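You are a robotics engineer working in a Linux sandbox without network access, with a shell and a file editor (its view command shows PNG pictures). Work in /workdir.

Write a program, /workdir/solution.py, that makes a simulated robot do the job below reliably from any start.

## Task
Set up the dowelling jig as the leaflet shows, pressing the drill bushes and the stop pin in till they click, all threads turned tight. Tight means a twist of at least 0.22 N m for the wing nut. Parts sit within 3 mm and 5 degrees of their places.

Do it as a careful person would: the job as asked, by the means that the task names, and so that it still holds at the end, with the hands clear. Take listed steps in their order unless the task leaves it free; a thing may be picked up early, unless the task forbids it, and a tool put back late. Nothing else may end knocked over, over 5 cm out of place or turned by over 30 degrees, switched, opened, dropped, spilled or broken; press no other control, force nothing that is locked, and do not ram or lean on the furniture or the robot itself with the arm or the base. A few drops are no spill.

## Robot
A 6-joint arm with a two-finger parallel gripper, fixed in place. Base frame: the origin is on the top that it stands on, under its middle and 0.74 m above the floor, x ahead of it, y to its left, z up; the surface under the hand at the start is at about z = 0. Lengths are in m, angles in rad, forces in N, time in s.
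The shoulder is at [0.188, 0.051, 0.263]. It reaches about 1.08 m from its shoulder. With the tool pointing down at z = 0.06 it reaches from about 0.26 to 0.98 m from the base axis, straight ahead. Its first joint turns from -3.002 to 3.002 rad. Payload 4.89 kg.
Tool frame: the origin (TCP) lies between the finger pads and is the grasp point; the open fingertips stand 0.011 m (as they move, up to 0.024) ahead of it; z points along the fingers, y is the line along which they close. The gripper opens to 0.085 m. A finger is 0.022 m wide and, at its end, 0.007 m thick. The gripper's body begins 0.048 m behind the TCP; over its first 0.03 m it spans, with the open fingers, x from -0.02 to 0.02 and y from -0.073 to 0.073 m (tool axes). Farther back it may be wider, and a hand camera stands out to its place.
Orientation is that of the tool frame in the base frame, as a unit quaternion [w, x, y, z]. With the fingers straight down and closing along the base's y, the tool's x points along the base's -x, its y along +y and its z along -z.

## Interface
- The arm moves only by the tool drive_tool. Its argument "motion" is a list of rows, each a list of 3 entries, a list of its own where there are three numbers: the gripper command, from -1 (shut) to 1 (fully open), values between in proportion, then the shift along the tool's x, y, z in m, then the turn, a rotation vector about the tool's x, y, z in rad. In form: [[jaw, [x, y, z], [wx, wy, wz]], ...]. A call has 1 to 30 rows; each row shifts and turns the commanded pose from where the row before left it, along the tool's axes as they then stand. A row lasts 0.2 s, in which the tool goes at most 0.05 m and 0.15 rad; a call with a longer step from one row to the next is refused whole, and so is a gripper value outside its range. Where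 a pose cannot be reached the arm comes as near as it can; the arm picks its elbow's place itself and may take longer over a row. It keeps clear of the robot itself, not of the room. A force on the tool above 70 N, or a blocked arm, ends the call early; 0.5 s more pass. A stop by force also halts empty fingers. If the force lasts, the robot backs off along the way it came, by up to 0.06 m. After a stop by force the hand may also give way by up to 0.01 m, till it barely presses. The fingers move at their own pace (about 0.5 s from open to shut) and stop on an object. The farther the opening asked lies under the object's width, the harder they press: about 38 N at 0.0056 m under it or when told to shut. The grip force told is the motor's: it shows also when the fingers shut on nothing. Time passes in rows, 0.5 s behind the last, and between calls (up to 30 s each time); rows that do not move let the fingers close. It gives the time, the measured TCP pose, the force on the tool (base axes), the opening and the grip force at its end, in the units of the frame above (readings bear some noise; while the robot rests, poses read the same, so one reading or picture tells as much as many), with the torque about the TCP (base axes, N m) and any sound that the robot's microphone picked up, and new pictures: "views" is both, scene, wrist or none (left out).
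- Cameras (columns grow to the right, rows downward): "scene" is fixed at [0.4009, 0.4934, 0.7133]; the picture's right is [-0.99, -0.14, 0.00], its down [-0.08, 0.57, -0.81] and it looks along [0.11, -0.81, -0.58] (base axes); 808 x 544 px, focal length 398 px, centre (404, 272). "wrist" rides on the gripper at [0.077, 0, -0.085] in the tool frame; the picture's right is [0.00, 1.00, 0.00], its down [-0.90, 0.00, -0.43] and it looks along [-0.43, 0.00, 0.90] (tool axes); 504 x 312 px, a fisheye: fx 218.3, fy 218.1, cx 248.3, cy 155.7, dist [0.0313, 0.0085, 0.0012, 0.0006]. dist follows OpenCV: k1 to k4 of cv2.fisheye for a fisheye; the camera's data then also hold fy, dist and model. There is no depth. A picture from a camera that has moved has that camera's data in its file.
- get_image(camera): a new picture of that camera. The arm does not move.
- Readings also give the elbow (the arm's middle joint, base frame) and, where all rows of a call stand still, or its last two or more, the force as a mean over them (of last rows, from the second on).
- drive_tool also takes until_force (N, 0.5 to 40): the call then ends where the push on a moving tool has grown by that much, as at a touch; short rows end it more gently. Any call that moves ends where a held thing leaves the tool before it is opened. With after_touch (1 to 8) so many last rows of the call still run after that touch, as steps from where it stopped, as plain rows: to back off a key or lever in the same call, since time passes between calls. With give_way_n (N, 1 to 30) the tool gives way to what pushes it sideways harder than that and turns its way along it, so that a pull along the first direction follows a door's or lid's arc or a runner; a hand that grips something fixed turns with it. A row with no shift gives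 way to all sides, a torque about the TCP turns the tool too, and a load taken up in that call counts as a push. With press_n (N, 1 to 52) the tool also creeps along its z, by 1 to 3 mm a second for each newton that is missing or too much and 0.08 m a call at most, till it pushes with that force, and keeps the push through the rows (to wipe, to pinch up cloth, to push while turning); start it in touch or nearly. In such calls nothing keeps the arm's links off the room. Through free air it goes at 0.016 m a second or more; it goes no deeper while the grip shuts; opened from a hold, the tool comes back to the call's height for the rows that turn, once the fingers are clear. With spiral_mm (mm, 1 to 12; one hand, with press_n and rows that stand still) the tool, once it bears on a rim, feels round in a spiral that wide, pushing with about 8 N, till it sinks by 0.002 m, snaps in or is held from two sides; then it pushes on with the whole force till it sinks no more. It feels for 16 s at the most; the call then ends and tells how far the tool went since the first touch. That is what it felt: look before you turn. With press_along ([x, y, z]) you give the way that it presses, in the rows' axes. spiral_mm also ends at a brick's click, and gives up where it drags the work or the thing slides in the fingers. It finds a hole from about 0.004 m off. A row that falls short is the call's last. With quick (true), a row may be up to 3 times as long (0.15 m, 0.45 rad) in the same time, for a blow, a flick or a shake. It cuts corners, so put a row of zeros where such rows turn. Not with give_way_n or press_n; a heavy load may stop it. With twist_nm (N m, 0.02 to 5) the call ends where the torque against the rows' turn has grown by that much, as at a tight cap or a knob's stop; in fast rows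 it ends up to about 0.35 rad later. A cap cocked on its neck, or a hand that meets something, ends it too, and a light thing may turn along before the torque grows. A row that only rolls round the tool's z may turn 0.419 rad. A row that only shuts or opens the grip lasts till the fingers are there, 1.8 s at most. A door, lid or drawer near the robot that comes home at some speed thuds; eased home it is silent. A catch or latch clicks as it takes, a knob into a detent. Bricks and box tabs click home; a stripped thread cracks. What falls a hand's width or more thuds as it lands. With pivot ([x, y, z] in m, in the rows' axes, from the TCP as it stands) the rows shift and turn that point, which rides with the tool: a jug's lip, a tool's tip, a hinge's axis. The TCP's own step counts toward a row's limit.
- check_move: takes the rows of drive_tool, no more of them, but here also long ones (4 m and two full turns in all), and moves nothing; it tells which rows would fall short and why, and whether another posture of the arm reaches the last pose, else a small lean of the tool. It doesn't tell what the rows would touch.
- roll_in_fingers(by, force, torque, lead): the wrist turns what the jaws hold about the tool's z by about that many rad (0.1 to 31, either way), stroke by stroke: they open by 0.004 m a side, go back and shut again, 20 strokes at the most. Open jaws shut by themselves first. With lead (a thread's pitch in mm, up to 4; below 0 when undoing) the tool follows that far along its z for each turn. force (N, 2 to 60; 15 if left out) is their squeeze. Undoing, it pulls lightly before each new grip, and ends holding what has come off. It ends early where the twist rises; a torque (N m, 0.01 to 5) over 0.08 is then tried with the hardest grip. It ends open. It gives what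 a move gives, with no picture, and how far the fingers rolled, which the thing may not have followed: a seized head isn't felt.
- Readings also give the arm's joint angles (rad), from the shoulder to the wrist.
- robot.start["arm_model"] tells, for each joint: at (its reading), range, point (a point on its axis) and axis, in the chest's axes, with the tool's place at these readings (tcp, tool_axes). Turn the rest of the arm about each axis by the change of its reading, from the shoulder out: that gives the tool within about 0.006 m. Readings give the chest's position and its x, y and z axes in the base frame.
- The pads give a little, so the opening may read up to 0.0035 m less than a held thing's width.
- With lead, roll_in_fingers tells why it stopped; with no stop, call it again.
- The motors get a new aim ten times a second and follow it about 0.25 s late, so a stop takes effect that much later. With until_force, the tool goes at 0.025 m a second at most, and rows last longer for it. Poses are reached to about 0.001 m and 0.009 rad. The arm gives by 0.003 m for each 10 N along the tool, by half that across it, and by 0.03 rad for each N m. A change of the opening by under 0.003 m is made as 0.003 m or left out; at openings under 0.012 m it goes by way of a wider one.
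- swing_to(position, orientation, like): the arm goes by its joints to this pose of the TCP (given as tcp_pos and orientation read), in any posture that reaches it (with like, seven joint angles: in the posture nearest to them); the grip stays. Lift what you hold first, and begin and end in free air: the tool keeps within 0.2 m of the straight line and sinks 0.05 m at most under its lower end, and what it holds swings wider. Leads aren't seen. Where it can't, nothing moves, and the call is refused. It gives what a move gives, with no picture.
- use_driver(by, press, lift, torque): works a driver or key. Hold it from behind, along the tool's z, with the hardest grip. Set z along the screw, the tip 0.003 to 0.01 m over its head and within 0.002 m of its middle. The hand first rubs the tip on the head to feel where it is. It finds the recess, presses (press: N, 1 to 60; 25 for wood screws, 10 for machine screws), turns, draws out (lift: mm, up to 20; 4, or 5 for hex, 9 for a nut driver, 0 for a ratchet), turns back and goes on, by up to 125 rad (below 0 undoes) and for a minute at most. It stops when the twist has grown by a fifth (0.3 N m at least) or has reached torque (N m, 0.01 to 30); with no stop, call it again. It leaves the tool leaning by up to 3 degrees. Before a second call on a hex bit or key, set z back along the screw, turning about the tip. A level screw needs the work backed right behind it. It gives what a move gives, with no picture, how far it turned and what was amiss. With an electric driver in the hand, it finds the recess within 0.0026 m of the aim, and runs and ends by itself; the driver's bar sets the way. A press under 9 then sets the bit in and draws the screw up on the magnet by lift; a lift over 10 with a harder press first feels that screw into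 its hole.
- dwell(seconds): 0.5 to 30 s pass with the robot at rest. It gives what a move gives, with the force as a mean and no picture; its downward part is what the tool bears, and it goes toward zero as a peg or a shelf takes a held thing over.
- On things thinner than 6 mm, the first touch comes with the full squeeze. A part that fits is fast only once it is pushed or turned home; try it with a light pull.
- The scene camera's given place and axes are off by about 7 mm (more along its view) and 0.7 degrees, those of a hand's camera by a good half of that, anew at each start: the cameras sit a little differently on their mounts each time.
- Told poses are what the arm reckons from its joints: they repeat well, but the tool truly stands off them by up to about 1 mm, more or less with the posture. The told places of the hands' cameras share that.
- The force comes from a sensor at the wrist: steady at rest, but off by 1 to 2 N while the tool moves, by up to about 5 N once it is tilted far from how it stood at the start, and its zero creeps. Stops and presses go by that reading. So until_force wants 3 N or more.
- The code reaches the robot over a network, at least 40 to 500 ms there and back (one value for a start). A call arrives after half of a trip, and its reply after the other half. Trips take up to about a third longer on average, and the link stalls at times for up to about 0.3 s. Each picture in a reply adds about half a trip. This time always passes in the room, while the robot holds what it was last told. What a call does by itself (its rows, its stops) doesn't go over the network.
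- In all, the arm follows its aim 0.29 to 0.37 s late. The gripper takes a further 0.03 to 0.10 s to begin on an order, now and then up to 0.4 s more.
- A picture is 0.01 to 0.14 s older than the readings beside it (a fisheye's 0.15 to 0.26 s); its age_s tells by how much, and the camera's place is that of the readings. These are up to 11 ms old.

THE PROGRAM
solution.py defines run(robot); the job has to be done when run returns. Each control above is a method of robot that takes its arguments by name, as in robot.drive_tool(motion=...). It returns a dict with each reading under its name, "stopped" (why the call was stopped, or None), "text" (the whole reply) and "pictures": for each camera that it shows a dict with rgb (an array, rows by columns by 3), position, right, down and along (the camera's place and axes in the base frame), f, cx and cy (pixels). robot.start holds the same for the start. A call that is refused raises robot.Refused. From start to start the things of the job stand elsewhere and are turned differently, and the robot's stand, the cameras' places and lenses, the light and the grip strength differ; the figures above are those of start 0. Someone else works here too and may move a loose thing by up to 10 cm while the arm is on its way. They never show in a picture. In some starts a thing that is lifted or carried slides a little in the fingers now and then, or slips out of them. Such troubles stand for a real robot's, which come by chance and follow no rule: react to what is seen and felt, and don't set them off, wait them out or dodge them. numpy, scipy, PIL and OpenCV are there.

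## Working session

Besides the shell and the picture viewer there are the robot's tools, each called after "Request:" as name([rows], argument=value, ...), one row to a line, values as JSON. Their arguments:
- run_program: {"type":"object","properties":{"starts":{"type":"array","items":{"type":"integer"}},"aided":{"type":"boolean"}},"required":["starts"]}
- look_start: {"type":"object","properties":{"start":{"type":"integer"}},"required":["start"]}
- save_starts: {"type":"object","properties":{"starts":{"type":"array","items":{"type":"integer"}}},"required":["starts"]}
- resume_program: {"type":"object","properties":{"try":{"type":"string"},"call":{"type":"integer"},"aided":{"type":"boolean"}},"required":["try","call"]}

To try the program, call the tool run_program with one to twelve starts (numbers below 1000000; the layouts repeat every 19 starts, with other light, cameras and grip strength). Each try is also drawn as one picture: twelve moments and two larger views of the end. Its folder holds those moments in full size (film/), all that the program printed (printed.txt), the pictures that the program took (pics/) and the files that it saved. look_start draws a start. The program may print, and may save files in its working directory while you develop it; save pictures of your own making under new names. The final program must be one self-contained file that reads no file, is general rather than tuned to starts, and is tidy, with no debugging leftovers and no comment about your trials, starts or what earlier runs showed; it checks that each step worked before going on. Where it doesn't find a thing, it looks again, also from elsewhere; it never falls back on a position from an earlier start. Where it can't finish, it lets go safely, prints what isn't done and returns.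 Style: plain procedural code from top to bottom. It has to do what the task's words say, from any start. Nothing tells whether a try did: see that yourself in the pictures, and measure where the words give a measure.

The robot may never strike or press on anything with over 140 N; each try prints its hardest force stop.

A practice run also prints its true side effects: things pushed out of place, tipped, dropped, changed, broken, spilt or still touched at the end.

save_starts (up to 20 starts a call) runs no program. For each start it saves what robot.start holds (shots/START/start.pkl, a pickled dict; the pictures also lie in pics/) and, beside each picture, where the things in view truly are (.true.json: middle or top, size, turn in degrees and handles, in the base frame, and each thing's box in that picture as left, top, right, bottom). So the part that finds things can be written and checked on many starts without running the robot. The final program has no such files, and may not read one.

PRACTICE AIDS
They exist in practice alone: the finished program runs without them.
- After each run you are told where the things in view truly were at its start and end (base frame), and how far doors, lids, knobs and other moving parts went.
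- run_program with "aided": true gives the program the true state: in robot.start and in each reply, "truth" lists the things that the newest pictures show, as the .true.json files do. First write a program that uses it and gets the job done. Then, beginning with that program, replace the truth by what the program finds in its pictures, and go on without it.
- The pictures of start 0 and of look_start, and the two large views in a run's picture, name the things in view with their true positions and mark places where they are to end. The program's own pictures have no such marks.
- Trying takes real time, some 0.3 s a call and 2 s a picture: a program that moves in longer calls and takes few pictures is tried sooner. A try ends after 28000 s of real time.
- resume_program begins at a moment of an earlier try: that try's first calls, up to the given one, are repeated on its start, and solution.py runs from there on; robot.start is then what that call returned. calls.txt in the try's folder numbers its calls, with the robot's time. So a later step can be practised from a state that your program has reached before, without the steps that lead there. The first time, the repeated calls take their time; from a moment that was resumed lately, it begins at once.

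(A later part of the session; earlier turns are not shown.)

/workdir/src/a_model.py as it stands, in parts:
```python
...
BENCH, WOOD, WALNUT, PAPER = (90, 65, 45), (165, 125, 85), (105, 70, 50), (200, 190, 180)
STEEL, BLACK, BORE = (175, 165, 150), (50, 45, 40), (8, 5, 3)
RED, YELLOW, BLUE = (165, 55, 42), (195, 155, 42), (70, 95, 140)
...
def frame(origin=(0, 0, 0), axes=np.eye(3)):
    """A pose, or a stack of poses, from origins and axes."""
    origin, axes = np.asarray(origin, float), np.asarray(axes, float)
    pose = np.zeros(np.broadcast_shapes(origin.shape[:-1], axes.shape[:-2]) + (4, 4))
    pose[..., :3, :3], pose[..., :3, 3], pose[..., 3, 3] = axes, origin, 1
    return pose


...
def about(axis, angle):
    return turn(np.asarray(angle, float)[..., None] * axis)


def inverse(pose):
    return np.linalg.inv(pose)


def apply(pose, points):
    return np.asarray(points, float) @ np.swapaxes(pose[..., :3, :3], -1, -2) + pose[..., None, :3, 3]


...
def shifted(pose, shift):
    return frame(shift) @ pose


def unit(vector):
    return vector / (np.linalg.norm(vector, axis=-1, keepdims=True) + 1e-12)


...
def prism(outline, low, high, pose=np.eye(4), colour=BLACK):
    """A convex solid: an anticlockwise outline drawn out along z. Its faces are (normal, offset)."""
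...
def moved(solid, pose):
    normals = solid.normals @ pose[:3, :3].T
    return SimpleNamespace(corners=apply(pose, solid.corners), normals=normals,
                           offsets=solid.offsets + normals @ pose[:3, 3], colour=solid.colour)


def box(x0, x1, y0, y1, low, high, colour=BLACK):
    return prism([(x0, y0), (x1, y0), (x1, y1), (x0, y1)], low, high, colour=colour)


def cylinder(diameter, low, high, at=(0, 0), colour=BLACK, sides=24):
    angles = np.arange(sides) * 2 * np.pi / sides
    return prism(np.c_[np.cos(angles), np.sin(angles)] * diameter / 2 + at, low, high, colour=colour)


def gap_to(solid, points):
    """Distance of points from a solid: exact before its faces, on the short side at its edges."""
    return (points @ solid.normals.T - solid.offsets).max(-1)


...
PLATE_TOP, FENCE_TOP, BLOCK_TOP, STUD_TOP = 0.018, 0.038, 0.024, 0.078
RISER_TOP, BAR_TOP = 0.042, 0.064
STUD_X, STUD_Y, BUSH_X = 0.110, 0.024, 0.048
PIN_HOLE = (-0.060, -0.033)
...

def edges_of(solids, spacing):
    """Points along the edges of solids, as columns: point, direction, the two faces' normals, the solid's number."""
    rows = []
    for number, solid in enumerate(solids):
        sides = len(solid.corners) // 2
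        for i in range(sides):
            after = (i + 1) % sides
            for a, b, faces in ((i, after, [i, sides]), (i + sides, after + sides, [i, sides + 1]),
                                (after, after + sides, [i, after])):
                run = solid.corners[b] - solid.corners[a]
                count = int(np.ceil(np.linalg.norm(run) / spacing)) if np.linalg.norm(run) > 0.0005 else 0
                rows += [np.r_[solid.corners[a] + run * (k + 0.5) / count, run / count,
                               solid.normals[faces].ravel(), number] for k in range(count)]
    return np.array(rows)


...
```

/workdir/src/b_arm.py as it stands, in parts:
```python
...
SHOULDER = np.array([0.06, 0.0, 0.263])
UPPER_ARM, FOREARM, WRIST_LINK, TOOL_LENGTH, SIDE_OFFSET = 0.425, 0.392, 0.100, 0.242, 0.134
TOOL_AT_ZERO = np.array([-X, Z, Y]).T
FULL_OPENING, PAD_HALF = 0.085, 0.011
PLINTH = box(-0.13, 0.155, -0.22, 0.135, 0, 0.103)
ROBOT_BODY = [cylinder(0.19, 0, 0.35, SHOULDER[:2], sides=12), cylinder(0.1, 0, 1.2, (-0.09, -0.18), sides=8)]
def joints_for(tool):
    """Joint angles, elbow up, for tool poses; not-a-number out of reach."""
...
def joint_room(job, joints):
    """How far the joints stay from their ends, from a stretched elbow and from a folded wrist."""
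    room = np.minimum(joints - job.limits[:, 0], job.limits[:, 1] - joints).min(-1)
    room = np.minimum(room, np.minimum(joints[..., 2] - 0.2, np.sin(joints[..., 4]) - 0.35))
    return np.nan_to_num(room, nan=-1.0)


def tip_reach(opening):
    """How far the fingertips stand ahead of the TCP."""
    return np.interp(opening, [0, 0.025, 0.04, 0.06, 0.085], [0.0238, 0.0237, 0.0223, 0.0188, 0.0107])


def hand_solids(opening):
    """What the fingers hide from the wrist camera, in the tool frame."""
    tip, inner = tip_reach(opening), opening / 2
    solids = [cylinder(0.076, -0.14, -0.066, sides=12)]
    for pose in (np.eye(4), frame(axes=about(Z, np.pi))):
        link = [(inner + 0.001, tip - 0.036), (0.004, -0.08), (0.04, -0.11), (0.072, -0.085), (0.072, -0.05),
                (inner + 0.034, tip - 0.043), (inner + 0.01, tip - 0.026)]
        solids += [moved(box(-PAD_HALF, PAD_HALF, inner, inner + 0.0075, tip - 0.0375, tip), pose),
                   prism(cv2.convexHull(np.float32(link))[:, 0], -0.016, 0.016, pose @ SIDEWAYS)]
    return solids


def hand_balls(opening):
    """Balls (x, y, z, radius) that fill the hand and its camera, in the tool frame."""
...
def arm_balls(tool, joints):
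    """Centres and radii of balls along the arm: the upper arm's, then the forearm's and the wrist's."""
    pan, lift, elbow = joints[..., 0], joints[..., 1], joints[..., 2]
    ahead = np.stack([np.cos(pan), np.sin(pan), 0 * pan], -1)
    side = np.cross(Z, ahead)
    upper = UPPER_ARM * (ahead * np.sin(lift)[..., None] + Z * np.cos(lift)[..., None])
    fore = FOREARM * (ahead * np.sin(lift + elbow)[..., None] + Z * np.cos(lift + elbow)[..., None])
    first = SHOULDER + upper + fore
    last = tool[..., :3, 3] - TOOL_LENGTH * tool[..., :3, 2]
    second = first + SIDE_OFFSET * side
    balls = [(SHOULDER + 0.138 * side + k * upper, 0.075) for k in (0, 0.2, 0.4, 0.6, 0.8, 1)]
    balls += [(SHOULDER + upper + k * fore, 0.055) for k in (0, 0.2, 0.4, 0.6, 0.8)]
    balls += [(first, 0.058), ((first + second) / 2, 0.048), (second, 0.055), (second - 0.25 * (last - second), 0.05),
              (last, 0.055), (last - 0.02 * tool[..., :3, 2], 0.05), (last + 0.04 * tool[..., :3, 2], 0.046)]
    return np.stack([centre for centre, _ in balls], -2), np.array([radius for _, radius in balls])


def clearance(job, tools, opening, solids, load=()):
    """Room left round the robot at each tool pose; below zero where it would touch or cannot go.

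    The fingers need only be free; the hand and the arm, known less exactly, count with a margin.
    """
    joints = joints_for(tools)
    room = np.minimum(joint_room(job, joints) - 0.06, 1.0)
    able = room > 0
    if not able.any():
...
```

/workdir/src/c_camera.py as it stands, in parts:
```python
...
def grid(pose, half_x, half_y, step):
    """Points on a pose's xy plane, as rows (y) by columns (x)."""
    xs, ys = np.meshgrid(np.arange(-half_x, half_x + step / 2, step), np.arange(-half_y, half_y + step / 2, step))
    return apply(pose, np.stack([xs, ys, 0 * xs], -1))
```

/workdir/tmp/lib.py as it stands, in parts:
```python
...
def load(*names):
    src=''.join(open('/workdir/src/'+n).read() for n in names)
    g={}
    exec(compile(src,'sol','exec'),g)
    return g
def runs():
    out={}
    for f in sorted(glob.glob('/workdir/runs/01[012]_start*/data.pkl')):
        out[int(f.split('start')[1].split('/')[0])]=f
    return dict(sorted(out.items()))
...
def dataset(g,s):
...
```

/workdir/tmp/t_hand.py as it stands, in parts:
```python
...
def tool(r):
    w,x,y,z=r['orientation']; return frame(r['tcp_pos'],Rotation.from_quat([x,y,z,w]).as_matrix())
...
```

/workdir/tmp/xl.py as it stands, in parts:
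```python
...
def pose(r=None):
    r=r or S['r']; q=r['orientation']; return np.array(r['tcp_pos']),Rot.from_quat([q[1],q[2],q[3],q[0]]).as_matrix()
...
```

```bash
cd /workdir && python3 - <<'EOF'
s=open('src/b_arm.py').read()
i=s.index("def clearance(")
s=s[:i]+'''def clearance(job, tools, opening, solids, load=np.zeros((0, 3))):
    """Room left round the robot and its load (points) at each tool pose; below zero where it touches or cannot go.

    The fingertips may come close to the bench; the hand and the arm, known less exactly, count with a margin.
    """
    joints = joints_for(tools)
    room = joint_room(job, joints)
    able = room > 0
    if not able.any():
        return room
    balls = np.vstack([np.c_[load, np.zeros(len(load))], hand_balls(opening)])
    arm, arm_radii = arm_balls(tools[able], joints[able])
    centres = np.concatenate([apply(tools[able], balls[:, :3]), arm], 1)
    radii = np.r_[balls[:, 3], arm_radii]
    radii = radii + np.where(radii > 0.025, 0.006, 0)
    gaps = np.where((centres[..., 2] - radii)[:, len(load):].min(1) < 0.0012, -1.0, 0.05)
    for solid in solids:
        near = ((centres + radii[:, None] > solid.corners.min(0) - 0.02)
                & (centres - radii[:, None] < solid.corners.max(0) + 0.02)).all(-1)
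        rows, columns = np.nonzero(near)
        np.minimum.at(gaps, rows, gap_to(solid, centres[near]) - radii[columns])
    for solid in ROBOT_BODY:
        gaps = np.minimum(gaps, (gap_to(solid, centres[:, :-UPPER_BALLS]) - radii[:-UPPER_BALLS]).min(1))
    outer = np.r_[np.nonzero(balls[:, 3] > 0.019)[0], len(balls) + np.arange(5)]
    apart = np.linalg.norm(centres[:, outer, None] - arm[:, None, -UPPER_BALLS:], axis=-1) - radii[outer, None]
    room[able] = np.minimum(gaps, apart.min((1, 2)) - 0.075)
    return room


'''
s=s.replace('''    """Centres and radii of balls along the arm: the upper arm's, then the forearm's and the wrist's."""''','''    """Centres and radii of balls along the arm: the wrist's, the forearm's and last the upper arm's."""''')
i=s.index("    balls = [(SHOULDER + 0.138"); j=s.index("    return np.stack([centre for centre")
s=s[:i]+'''    balls = [(last + 0.04 * tool[..., :3, 2], 0.046), (last - 0.02 * tool[..., :3, 2], 0.05), (last, 0.055),
             (second - 0.25 * (last - second), 0.05), (second, 0.055), ((first + second) / 2, 0.048), (first, 0.058)]
    balls += [(SHOULDER + upper + k * fore, 0.055) for k in (0, 0.2, 0.4, 0.6, 0.8)]
    balls += [(SHOULDER + 0.138 * side + k * upper, 0.055) for k in np.linspace(0, 1, UPPER_BALLS)]
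'''+s[j:]
s=s.replace("    first = SHOULDER + upper + fore","    inner = SHOULDER + upper + fore").replace("    second = first + SIDE_OFFSET * side","    middle = inner + SIDE_OFFSET * side")
s=s.replace("(second - 0.25 * (last - second), 0.05), (second, 0.055), ((first + second) / 2, 0.048), (first, 0.058)","(middle - 0.25 * (last - middle), 0.05), (middle, 0.055), ((inner + middle) / 2, 0.048), (inner, 0.058)")
s=s.replace("TOOL_AT_ZERO = ","UPPER_BALLS = 8\nTOOL_AT_ZERO = ",1)
s=s.replace("    return np.nan_to_num(room, nan=-1.0)","    return np.nan_to_num(room - 0.06, nan=-1.0)")
s=s.replace("FULL_OPENING, PAD_HALF = 0.085, 0.011","FULL_OPENING, PAD_HALF, PAD_LENGTH = 0.085, 0.011, 0.0375").replace("tip - 0.0375, tip","tip - PAD_LENGTH, tip")
open('src/b_arm.py','w').write(s)

# parts move behind the arm's model, since their holds need the fingers' measures
s=open('src/a_model.py').read()
i=s.index("def edges_of(")
open('src/a_model.py','w').write(s[:i])
EOF
cat > src/b_parts.py <<'EOF'
# ---------------------------------------------------------------- the loose parts' models

UPRIGHT, LYING, UPSIDE_DOWN = about(X, [0, np.pi / 2, np.pi])
ANY_YAW = frame(axes=about(Z, np.arange(24) * np.pi / 12))
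BUSHES = [("red", RED, -BUSH_X, 0.012), ("yellow", YELLOW, 0, 0.014), ("blue", BLUE, BUSH_X, 0.016)]
WING = [(0.0075, 0.0015), (0.0115, 0.0015), (0.021, 0.0115), (0.021, 0.021), (0.015, 0.022), (0.0075, 0.0115)]


def edges_of(solids, spacing):
    """Points along the edges of solids, as columns: point, direction, the two faces' normals, the solid's number."""
    rows = []
    for number, solid in enumerate(solids):
        sides = len(solid.corners) // 2
        for i in range(sides):
            after = (i + 1) % sides
            for a, b, faces in ((i, after, [i, sides]), (i + sides, after + sides, [i, sides + 1]),
                                (after, after + sides, [i, after])):
                run = solid.corners[b] - solid.corners[a]
                count = int(np.ceil(np.linalg.norm(run) / spacing)) if np.linalg.norm(run) > 0.0005 else 0
                rows += [np.r_[solid.corners[a] + run * (k + 0.5) / count, run / count,
                               solid.normals[faces].ravel(), number] for k in range(count)]
    return np.array(rows)


def new_hold(closing, width, start, end, cost=0.0, span=None):
    """Tool poses, in a part's frame, whose pads cover some of the line from start to end, and what each costs.

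    The fingers close along `closing` down to `width`; `span` is what they must clear on the way in.
    """
    start, end = np.array(start, float), np.array(end, float)
    pointing = unit(start - end)
    axes = np.array([np.cross(closing, pointing), closing, pointing]).T
    lean, aside, depth = (value.ravel() for value in np.meshgrid(
        np.arange(24) * np.pi / 12, np.arange(-4, 5) * 0.003, np.arange(3, 22, 2) * 0.001))
    tip = tip_reach(width)
    tools = frame((start + end) / 2, about(closing, lean) @ axes) @ frame(np.c_[aside, 0 * aside, depth - tip])
    x, _, z = np.moveaxis(apply(inverse(tools), np.linspace(start, end, 15)), -1, 0)
    length = np.linalg.norm(end - start)
    bite = length * np.clip(np.minimum(PAD_HALF - np.abs(x), tip - z) / 0.004, 0, 1).mean(1)
    costs = cost + 1.5 * np.maximum(1 - bite / min(length, 0.014), 0) + 5 * np.abs(aside)
    good = bite > min(0.005, 0.7 * length)
    return SimpleNamespace(tools=tools[good], costs=costs[good], width=width, span=span or width)


def new_kind(name, solids, paint, rests, signs, holds, alike=ANY_YAW, shank=0.0, spacing=0.004):
    """A kind of part: its solids and the discs painted on them, the ways (axes) it can rest on a flat top, the
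    blobs (colour, radius, height) by which it catches the eye, its holds, and the turns that leave it the same."""
    hull = np.vstack([solid.corners for solid in solids])
    middle = (hull.min(0) + hull.max(0)) / 2
    rests = [frame(-Z * (hull @ axes[2]).min() - (axes @ middle) * (1, 1, 0), axes) for axes in rests]
    return SimpleNamespace(name=name, solids=solids, looks=solids + paint, middle=middle, rests=rests, signs=signs,
                           holds=holds, alike=alike, shank=shank, edges=edges_of(solids + paint, spacing),
                           hull=edges_of(solids, 0.015)[:, :3], radius=np.linalg.norm(hull - middle, axis=1).max(),
                           height=hull[:, 2].max())


def bore(diameter, height, at=(0, 0)):
    return [cylinder(diameter, z - 0.0002, z + 0.0002, at, BORE, 12) for z in (0, height)]


def by_the_ends(height, width=None):
    return new_hold(Z, width or height, (-0.003, 0, height / 2), (0.003, 0, height / 2), 1.0, height)


def plug_kind(name, colour, shank, head, hollow, signs):
    """A part with a steel shank under a wider head; each is given as (diameter, length)."""
    height = shank[1] + head[1]
    solids = [cylinder(shank[0], 0, shank[1], colour=STEEL), cylinder(head[0], shank[1], height, colour=colour)]
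    tipped = about(X, np.arctan2(shank[1], (head[0] - shank[0]) / 2))
    holds = [new_hold(X, head[0], Z * shank[1], Z * height), by_the_ends(height)]
    return new_kind(name, solids, bore(hollow, height) if hollow else [], [LYING, UPRIGHT, UPSIDE_DOWN, tipped],
                    signs, holds, shank=shank[1])


RISER = new_kind("riser", [cylinder(0.028, 0, 0.024, colour=WALNUT)], bore(0.009, 0.024), [UPRIGHT, LYING],
                 [(BORE, 0.004, 0.024), (BORE, 0.012, 0.012)], [new_hold(X, 0.028, 0 * Z, 0.024 * Z)],
                 np.vstack([ANY_YAW, ANY_YAW @ frame(0.024 * Z, UPSIDE_DOWN)]))
BAR = new_kind("guide bar", [box(-0.13, 0.13, -0.018, 0.018, 0, 0.022, WOOD)],
               [cylinder(shank + 0.017, 0.0219, 0.0221, (x, 0), colour, 16) for _, colour, x, shank in BUSHES]
               + sum([bore(shank + 0.0006, 0.022, (x, 0)) for _, _, x, shank in BUSHES], [])
               + bore(0.0094, 0.022, (-STUD_X, 0)) + bore(0.0094, 0.022, (STUD_X, 0)),
               [UPRIGHT, LYING, UPSIDE_DOWN, LYING.T], [(YELLOW, 0.015, 0.022)],
               [new_hold(side * Y, 0.036, (x, 0, 0), (x, 0, 0.022), 12 * abs(x))
                for x in (0, -0.025, 0.025, -0.05, 0.05) for side in (1, -1)], ANY_YAW[:1], spacing=0.012)
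NUT = new_kind("wing nut", [cylinder(0.018, 0, 0.011, colour=STEEL)]
               + [prism(WING, -0.0015, 0.0015, frame(axes=about(Z, a) @ LYING), STEEL) for a in (0, np.pi)],
               bore(0.008, 0.011), [LYING, UPRIGHT, UPSIDE_DOWN, about(X, 2.15)], [(STEEL, 0.014, 0.009)],
               [new_hold(X, 0.042, 0.0115 * Z, 0.021 * Z), by_the_ends(0.022, 0.018)], ANY_YAW[::12])
PIN = plug_kind("stop pin", BLACK, (0.01, 0.014), (0.018, 0.024), 0, [(STEEL, 0.005, 0.009), (BLACK, 0.009, 0.012)])
BUSH_KINDS = [plug_kind(name + " bush", colour, (shank, 0.02), (shank + 0.012, 0.012), shank - 0.006,
                        [(colour, 0.011, 0.02)]) for name, colour, _, shank in BUSHES]


EOF
cat > src/g_plan.py <<'EOF'
# ---------------------------------------------------------------- choosing grasps

LIFT = 0.06
GRASP_LEVELS = [(0.006, 0.004), (0.004, 0.0025), (0.0025, 0.001)]


def obstacles(job, without=None):
    """The fixed things and all parts whose places are known, but for the one in the hand."""
    parts = [part for part in job.parts if part.pose is not None and part is not job.held and part is not without]
    return job.fixed + [moved(solid, part.pose) for part in parts for solid in part.kind.solids]


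def lowest_tip(tools, opening):
    """Height of the fingertips' lowest corner."""
    return (tools[..., 2, 3] + tools[..., 2, 2] * tip_reach(opening) - np.abs(tools[..., 2, 0]) * PAD_HALF
            - np.abs(tools[..., 2, 1]) * (opening / 2 + 0.007))


def pose_costs(job, tools, width, opening, solids, margin):
    """Cost of working at each tool pose with the fingers that far open; endless where there is no room."""
    tilt = np.arccos(np.clip(-tools[..., 2, 2], -1, 1))
    able = (tilt < 1.33) & (lowest_tip(tools, width) > 0.0012)
    able[able] = joint_room(job, joints_for(shifted(tools[able], Z * LIFT))) > 0
    room = np.concatenate([clearance(job, chunk, opening, solids) for chunk in np.array_split(tools[able], 8)])
    costs = np.full(tilt.shape, np.inf)
    ease = np.minimum(joint_room(job, joints_for(tools[able])), 0.4)
    costs[able] = np.where(room < margin, np.inf, tilt[able] ** 2 - 40 * np.minimum(room, 0.015) - 0.8 * ease)
    return costs


def short_of_seat(kind, grips, width):
    """How far above its seat a part held so must be let go, for the fingertips to stay clear of the jig."""
    return np.maximum(kind.shank + 0.0045 - lowest_tip(grips, width), 0)


def goal_costs(job, part, goals, grips, width, level):
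    """Tool poses and their costs, goals by grips, for bringing the part to its seat or onto the bench."""
    short = np.zeros(len(grips))
    if goals is part.seats:
        short = short_of_seat(part.kind, grips, width)
    tools = shifted(goals[:, None] @ grips, short[:, None] * Z)
    costs = np.full(tools.shape[:2], np.inf)
    able = short < (0.6 * part.kind.shank or 0.012)
    costs[:, able] = 30 * short[able] + pose_costs(job, tools[:, able], width, width + 2 * level[0],
                                                   obstacles(job, part), level[1])
    return tools, costs


def bench_places(job, part):
    """Poses in which the part could rest on free bench before the jig, where the arm moves easily."""
    spots = grid(job.jig @ frame((0, -0.17, 0)), 0.3, 0.06, 0.03).reshape(-1, 3)
    room = np.min([gap_to(solid, spots + Z * 0.008) for solid in obstacles(job, part)], 0)
    merit = 6 * np.minimum(room, 0.09) - np.abs(np.linalg.norm(spots - SHOULDER * (1, 1, 0), axis=1) - 0.55)
    poses = frame(spots[np.argsort(-merit)[[0, 5]]])[:, None, None] @ ANY_YAW[::2, None] @ part.kind.rests[0]
    poses = (poses @ (ANY_YAW[:1] if part.kind is BAR else ANY_YAW[::12])).reshape(-1, 4, 4)
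    hulls = apply(poses, part.kind.hull)
    return poses[np.min([gap_to(solid, hulls).min(1) for solid in obstacles(job, part)], 0) > 0.012]


def plan_grasp(job, part):
    """The best grasp that lets the part go straight to its seat, or else to a better place on the bench."""
    kind, bench = part.kind, bench_places(job, part)
    for level, goals in ((0, part.seats), (1, part.seats), (1, bench), (2, part.seats), (2, bench)):
        level, plans = GRASP_LEVELS[level], []
        for hold in kind.holds:
            opening = hold.span + 2 * level[0]
            tools = part.pose @ kind.alike[:, None] @ hold.tools
            costs = hold.costs + pose_costs(job, tools, hold.width, opening, obstacles(job), level[1])
            for failed in part.failed:
                apart = np.abs(tools - failed)
                costs[(apart[..., :3, :3].max((-1, -2)) < 0.3) & (apart[..., :3, 3].max(-1) < 0.015)] += 3
            able = np.isfinite(costs.min(0))
            if able.any() and len(goals):
                costs[:, able] += goal_costs(job, part, goals, hold.tools[able], hold.width, level)[1].min(0)
                spin, grip = np.unravel_index(costs.argmin(), costs.shape)
                plans.append((costs.min(), SimpleNamespace(spin=kind.alike[spin], grip=hold.tools[grip], hold=hold,
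                                                           opening=opening, direct=goals is part.seats)))
        if plans and np.isfinite(min(plans, key=first)[0]):
            return min(plans, key=first)[1]
    return None


EOF
cat >> tmp/lib.py <<'EOF'
ALL=['a_model.py','b_arm.py','b_parts.py','c_camera.py','d_jig.py','e_move.py','f_parts.py','g_plan.py']
EOF
cat > tmp/t_plan.py <<'EOF'
import os; os.environ['OMP_NUM_THREADS']='1'; os.environ['OPENBLAS_NUM_THREADS']='1'
import sys; sys.path.insert(0,'tmp')
from lib import *
g=load(*ALL); globals().update(g)
np.set_printoptions(precision=2,suppress=True,linewidth=200); cv2.setNumThreads(1)
for s in [int(x) for x in sys.argv[1:]] or runs():
    d,job,views,truth=dataset(g,s); t=time.time(); job.fixed+=[PLINTH]
    steps=[(RISER,(-STUD_X,STUD_Y,PLATE_TOP)),(RISER,(STUD_X,STUD_Y,PLATE_TOP)),(BAR,(0,STUD_Y,RISER_TOP)),(NUT,(-STUD_X,STUD_Y,BAR_TOP)),(NUT,(STUD_X,STUD_Y,BAR_TOP))]+[(k,(b[2],STUD_Y,BAR_TOP-k.shank)) for k,b in zip(BUSH_KINDS,BUSHES)]+[(PIN,PIN_HOLE+(PLATE_TOP-PIN.shank,))]
    left=list(truth.values())
    for kind,at in steps:
        i=[i for i,(k,p) in enumerate(left) if k is kind][0]; pose=left.pop(i)[1]; seat=job.jig@frame(at)
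        job.parts.append(SimpleNamespace(kind=kind,pose=pose,seat=seat,seats=seat@(ANY_YAW[:1] if kind is BAR else ANY_YAW),failed=[]))
    out=[]
    for part in job.parts:
        p=plan_grasp(job,part)
        if p is None: out.append(part.kind.name[:3]+' NONE')
        else:
            T=part.pose@p.spin@p.grip; hi=[i for i,h in enumerate(part.kind.holds) if h is p.hold][0]
            out.append('%s%s%s %d/%d s%d%s'%(part.kind.name[:3],'' if p.direct else ' STAGE',' h%d'%hi if hi else '',round(np.degrees(np.arccos(-T[2,2].clip(-1,1)))),round(np.degrees(np.arccos(-p.grip[2,2].clip(-1,1)))),1000*short_of_seat(part.kind,p.grip,p.hold.width),'' if p.opening-p.hold.span>.011 else ' TIGHT%d'%round(500*(p.opening-p.hold.span))))
        part.pose=part.seat
    print(s,'|'.join(out),round(time.time()-t),flush=True)
EOF
(python3 tmp/t_plan.py 0 1 2 3 4 5 6 7 8 > tmp/o1 2>&1 &  python3 tmp/t_plan.py 9 10 11 12 13 14 15 16 17 18 > tmp/o2 2>&1; wait; cat tmp/o1 tmp/o2)
```

```text
0 ris 0/0 s0|ris 0/0 s0|gui 0/0 s0|win 15/75 s0|win 45/45 s3|red 30/60 s10|yel STAGE 0/90 s9 TIGHT4|blu 0/0 s7|sto STAGE 15/90 s9 TIGHT3 7
1 ris 0/0 s0|ris 0/0 s0|gui h1 0/0 s0|win 45/45 s3|win 15/75 s3|red STAGE 15/90 s9 TIGHT4|yel 21/75 s9 TIGHT4|blu 15/15 s10|sto 30/60 s6 7
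2 ris 0/0 s0|ris 0/0 s0|gui 0/0 s0|win 15/75 s0|win 45/45 s3|red STAGE h1 30/90 s31 TIGHT4|yel 30/60 s11 TIGHT4|blu 0/0 s7|sto STAGE 0/90 s3 TIGHT4 7
3 ris 0/0 s0|ris 0/0 s0|gui h1 0/0 s0|win 45/45 s3|win STAGE 0/90 s0 TIGHT4|red STAGE 15/90 s9 TIGHT4|yel 30/60 s11|blu 0/0 s7|sto STAGE 0/90 s9 TIGHT4 7
4 ris 0/0 s0|ris 15/15 s0|gui 0/0 s0|win 15/75 s0|win 45/45 s3|red 30/60 s10|yel 30/60 s11|blu 0/0 s7|sto 30/60 s6 5
5 ris 0/0 s0|ris 0/0 s0|gui 0/0 s0|win 30/60 s1|win 45/45 s3|red 30/60 s10|yel STAGE 15/90 s15 TIGHT4|blu 0/0 s7|sto STAGE h1 0/90 s25 TIGHT4 7
6 ris 0/0 s0|ris 0/0 s0|gui h5 0/0 s0|win STAGE 15/105 s0 TIGHT4|win 30/60 s5|red 45/45 s11|yel STAGE h1 0/90 s31 TIGHT4|blu 0/0 s7|sto STAGE 0/90 s3 TIGHT4 7
7 ris 0/0 s0|ris 15/15 s0|gui 0/0 s0|win 15/75 s0|win 45/45 s3|red 30/60 s10|yel 30/60 s11|blu 0/0 s7|sto 45/45 s4 5
8 ris 0/0 s0|ris 0/0 s0|gui 0/0 s0|win 60/30 s1|win STAGE 15/105 s0 TIGHT4|red NONE|yel 0/0 s1|blu 0/0 s7|sto 45/45 s4 8
9 ris 0/0 s0|ris 0/0 s0|gui h1 0/0 s0|win 45/45 s3|win 15/75 s0 TIGHT2|red STAGE 45/135 s0 TIGHT4|yel 30/60 s11|blu 0/0 s7|sto STAGE 0/90 s9 TIGHT4 6
10 ris 0/0 s0|ris 0/0 s0|gui 0/0 s0|win STAGE 15/105 s3 TIGHT4|win 45/45 s3|red 30/60 s10|yel STAGE 15/90 s9 TIGHT4|blu 0/0 s7|sto 45/45 s4 7
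11 ris 0/0 s0|ris 0/0 s0|gui 0/0 s0|win STAGE h1 0/90 s9 TIGHT4|win 30/60 s5|red STAGE 0/90 s9 TIGHT4|yel 30/60 s11|blu 15/15 s10|sto 30/60 s6 7
12 ris 0/0 s0|ris 0/0 s0|gui 0/0 s0|win 45/45 s3|win 45/45 s3|red 60/30 s11|yel 21/75 s9|blu 0/0 s7|sto STAGE 15/105 s1 TIGHT4 6
13 ris 15/15 s0|ris 0/0 s0|gui 0/0 s0|win 30/60 s5|win 15/75 s0|red 30/60 s10|yel STAGE 15/90 s15 TIGHT4|blu 0/0 s7|sto 30/60 s6 6
14 ris 15/15 s0|ris 0/0 s0|gui 0/0 s0|win STAGE h1 15/90 s9 TIGHT4|win 15/75 s0|red 30/60 s10|yel 30/60 s11|blu 0/0 s7|sto 45/45 s4 5
15 ris 0/0 s0|ris 0/0 s0|gui 0/0 s0|win 45/45 s3|win 45/45 s3|red 30/60 s10|yel STAGE h1 0/90 s31 TIGHT4|blu 0/0 s7|sto 45/45 s8 6
16 ris 0/0 s0|ris 15/15 s0|gui h1 0/0 s0|win 30/60 s1|win 30/60 s5|red 30/60 s10|yel 30/60 s11|blu 0/0 s7|sto STAGE h1 15/90 s25 TIGHT4 6
17 ris 0/0 s0|ris 0/0 s0|gui 0/0 s0|win 45/45 s3|win 45/45 s3|red STAGE h1 45/90 s31 TIGHT4|yel 30/60 s11|blu STAGE 45/45 s12 TIGHT4|sto STAGE 15/90 s3 TIGHT3 8
18 ris 0/0 s0|ris 0/0 s0|gui 0/0 s0|win 15/75 s0|win STAGE 15/105 s3 TIGHT4|red 30/60 s10|yel STAGE 0/90 s9 TIGHT4|blu 0/0 s7|sto STAGE 0/90 s3 TIGHT4 8
```

```bash
cd /workdir && python3 - <<'EOF'
s=open('src/b_parts.py').read()
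s=s.replace('''def new_hold(closing, width, start, end, cost=0.0, span=None):
    """Tool poses, in a part's frame, whose pads cover some of the line from start to end, and what each costs.

    The fingers close along `closing` down to `width`; `span` is what they must clear on the way in.
    """''','''def new_hold(closing, width, start, end, cost=0.0, square=True):
    """Tool poses, in a part's frame, whose pads cover some of the line from start to end, and what each costs.

    The fingers close along `closing` down to `width`. Only a square hold sets the part true enough to fit it.
    """''')
s=s.replace("width=width, span=span or width)","width=width, square=square)")
s=s.replace('''def by_the_ends(height, width=None):
    return new_hold(Z, width or height, (-0.003, 0, height / 2), (0.003, 0, height / 2), 1.0, height)
''','''def odd_holds(solids):
    """Holds by the ends or over the corners, for getting a lying part out of a narrow place."""
    outline = np.vstack([solid.corners[np.abs(solid.corners[:, 1]) < 0.002] for solid in solids]) * (1, 0, 1)
    holds = []
    for closing in about(Y, -np.arange(1, 8) * np.pi / 8) @ X:
        reach, across = outline @ closing, np.cross(Y, closing)
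        low, high = (outline[np.abs(reach - end) < 0.0003].mean(0) for end in (reach.min(), reach.max()))
        half = max(abs((high - low) @ across) / 2, 0.003)
        holds.append(new_hold(closing, np.ptp(reach), (low + high) / 2 - half * across,
                              (low + high) / 2 + half * across, 0.6 + 100 * half, False))
    return holds
''')
s=s.replace("Z * height), by_the_ends(height)]","Z * height)] + odd_holds(solids)")
i=s.index('NUT = new_kind'); j=s.index('PIN = plug')
s=s[:i]+'''NUT_SOLIDS = [cylinder(0.018, 0, 0.011, colour=STEEL)]
NUT_SOLIDS += [prism(WING, -0.0015, 0.0015, frame(axes=about(Z, a) @ LYING), STEEL) for a in (0, np.pi)]
NUT = new_kind("wing nut", NUT_SOLIDS, bore(0.008, 0.011), [LYING, UPRIGHT, UPSIDE_DOWN, about(X, 2.15)],
               [(STEEL, 0.014, 0.009)], [new_hold(X, 0.042, 0.0115 * Z, 0.021 * Z)] + odd_holds(NUT_SOLIDS),
               ANY_YAW[::12])
'''+s[j:]
open('src/b_parts.py','w').write(s)
s=open('src/g_plan.py').read()
s=s.replace("tilt[able] ** 2 - 40 * np.minimum(room, 0.015) - 0.8 * ease","1.3 * tilt[able] ** 2 - 60 * np.minimum(room, 0.006) - ease")
s=s.replace("((0, part.seats), (1, part.seats), (1, bench), (2, part.seats), (2, bench))","((0, part.seats), (1, part.seats), (0, bench), (1, bench), (2, bench))")
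s=s.replace("        for hold in kind.holds:\n            opening = hold.span","        for hold in [hold for hold in kind.holds if hold.square or goals is bench]:\n            opening = hold.width")
s=s.replace("30 * short[able]","50 * short[able]")
open('src/g_plan.py','w').write(s)
EOF
sed -i 's/hold.span/hold.width/g' tmp/t_plan.py
(python3 tmp/t_plan.py 0 1 2 3 4 5 6 7 8 > tmp/o1 2>&1 &  python3 tmp/t_plan.py 9 10 11 12 13 14 15 16 17 18 > tmp/o2 2>&1; wait; cat tmp/o1 tmp/o2)
```

```text
0 ris 0/0 s0|ris 0/0 s0|gui 0/0 s0|win 15/75 s0|win 45/45 s3|red 30/60 s10|yel STAGE 0/90 s9|blu 0/0 s7|sto STAGE h3 0/90 s31 9
1 ris 0/0 s0|ris 0/0 s0|gui h1 0/0 s0|win 45/45 s0|win 15/75 s3|red STAGE 15/90 s9|yel 21/75 s9 TIGHT4|blu 15/15 s8|sto 30/60 s6 7
2 ris 0/0 s0|ris 0/0 s0|gui 0/0 s0|win 15/75 s0|win 45/45 s3|red STAGE h4 30/90 s31|yel 30/60 s11 TIGHT4|blu 0/0 s7|sto STAGE 0/90 s6 7
3 ris 0/0 s0|ris 0/0 s0|gui h1 0/0 s0|win 45/45 s3|win STAGE 0/90 s0|red STAGE 15/90 s9|yel 30/60 s7|blu 0/0 s7|sto STAGE 0/90 s9 10
4 ris 0/0 s0|ris 15/15 s0|gui 0/0 s0|win 15/75 s0|win 45/45 s3|red 30/60 s10|yel 30/60 s7|blu 0/0 s7|sto 30/60 s6 5
5 ris 0/0 s0|ris 0/0 s0|gui 0/0 s0|win 30/60 s1|win 45/45 s3|red 30/60 s10|yel STAGE 15/90 s18|blu 0/0 s7|sto STAGE h4 0/90 s25 7
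6 ris 0/0 s0|ris 0/0 s0|gui h5 0/0 s0|win STAGE 15/105 s0|win 30/60 s1|red 45/45 s11|yel STAGE h4 0/90 s31|blu 0/0 s7|sto STAGE 0/90 s3 8
7 ris 0/0 s0|ris 15/15 s0|gui 0/0 s0|win 15/75 s0|win 45/45 s0|red 30/60 s10|yel 30/60 s7|blu 0/0 s7|sto 45/45 s4 5
8 ris 0/0 s0|ris 0/0 s0|gui 0/0 s0|win 45/45 s0|win STAGE 15/105 s0|red STAGE h5 6/96 s35|yel 0/0 s1|blu 0/0 s7|sto 45/45 s4 8
9 ris 0/0 s0|ris 0/0 s0|gui h1 0/0 s0|win 45/45 s3|win STAGE h6 0/90 s18|red STAGE 33/120 s1|yel 30/60 s7|blu 0/0 s7|sto STAGE 0/90 s9 6
10 ris 0/0 s0|ris 0/0 s0|gui 0/0 s0|win STAGE 15/105 s3|win 45/45 s3|red 30/60 s10|yel STAGE 15/90 s9|blu 0/0 s7|sto 45/45 s4 9
11 ris 0/0 s0|ris 0/0 s0|gui 0/0 s0|win STAGE h4 0/90 s11|win 30/60 s1|red STAGE 0/90 s9|yel 30/60 s7|blu 15/15 s8|sto 30/60 s6 8
12 ris 0/0 s0|ris 0/0 s0|gui 0/0 s0|win 45/45 s0|win 45/45 s0|red 60/30 s11|yel 21/75 s9|blu 0/0 s7|sto STAGE 15/105 s1 6
13 ris 15/15 s0|ris 0/0 s0|gui 0/0 s0|win 30/60 s1|win 15/75 s0|red 30/60 s10|yel STAGE 15/90 s15|blu 0/0 s7|sto 30/60 s6 6
14 ris 15/15 s0|ris 0/0 s0|gui 0/0 s0|win STAGE h4 15/90 s11|win 15/75 s0|red 30/60 s10|yel 30/60 s7|blu 0/0 s7|sto 45/45 s4 5
15 ris 0/0 s0|ris 0/0 s0|gui 0/0 s0|win 45/45 s3|win 45/45 s0|red 30/60 s10|yel STAGE h4 0/90 s31|blu 0/0 s7|sto 45/45 s8 6
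16 ris 0/0 s0|ris 15/15 s0|gui h1 0/0 s0|win 30/60 s1|win 30/60 s1|red 45/45 s11|yel 30/60 s7|blu 0/0 s7|sto STAGE h3 0/90 s28 5
17 ris 0/0 s0|ris 0/0 s0|gui 0/0 s0|win 45/45 s0|win 45/45 s3|red STAGE h4 45/90 s31|yel 30/60 s7|blu STAGE 45/45 s12 TIGHT4|sto STAGE h5 6/84 s26 8
18 ris 0/0 s0|ris 0/0 s0|gui 0/0 s0|win 15/75 s0|win STAGE h7 15/104 s7|red 30/60 s10|yel STAGE 0/90 s9|blu 0/0 s7|sto STAGE 0/90 s3 10
```

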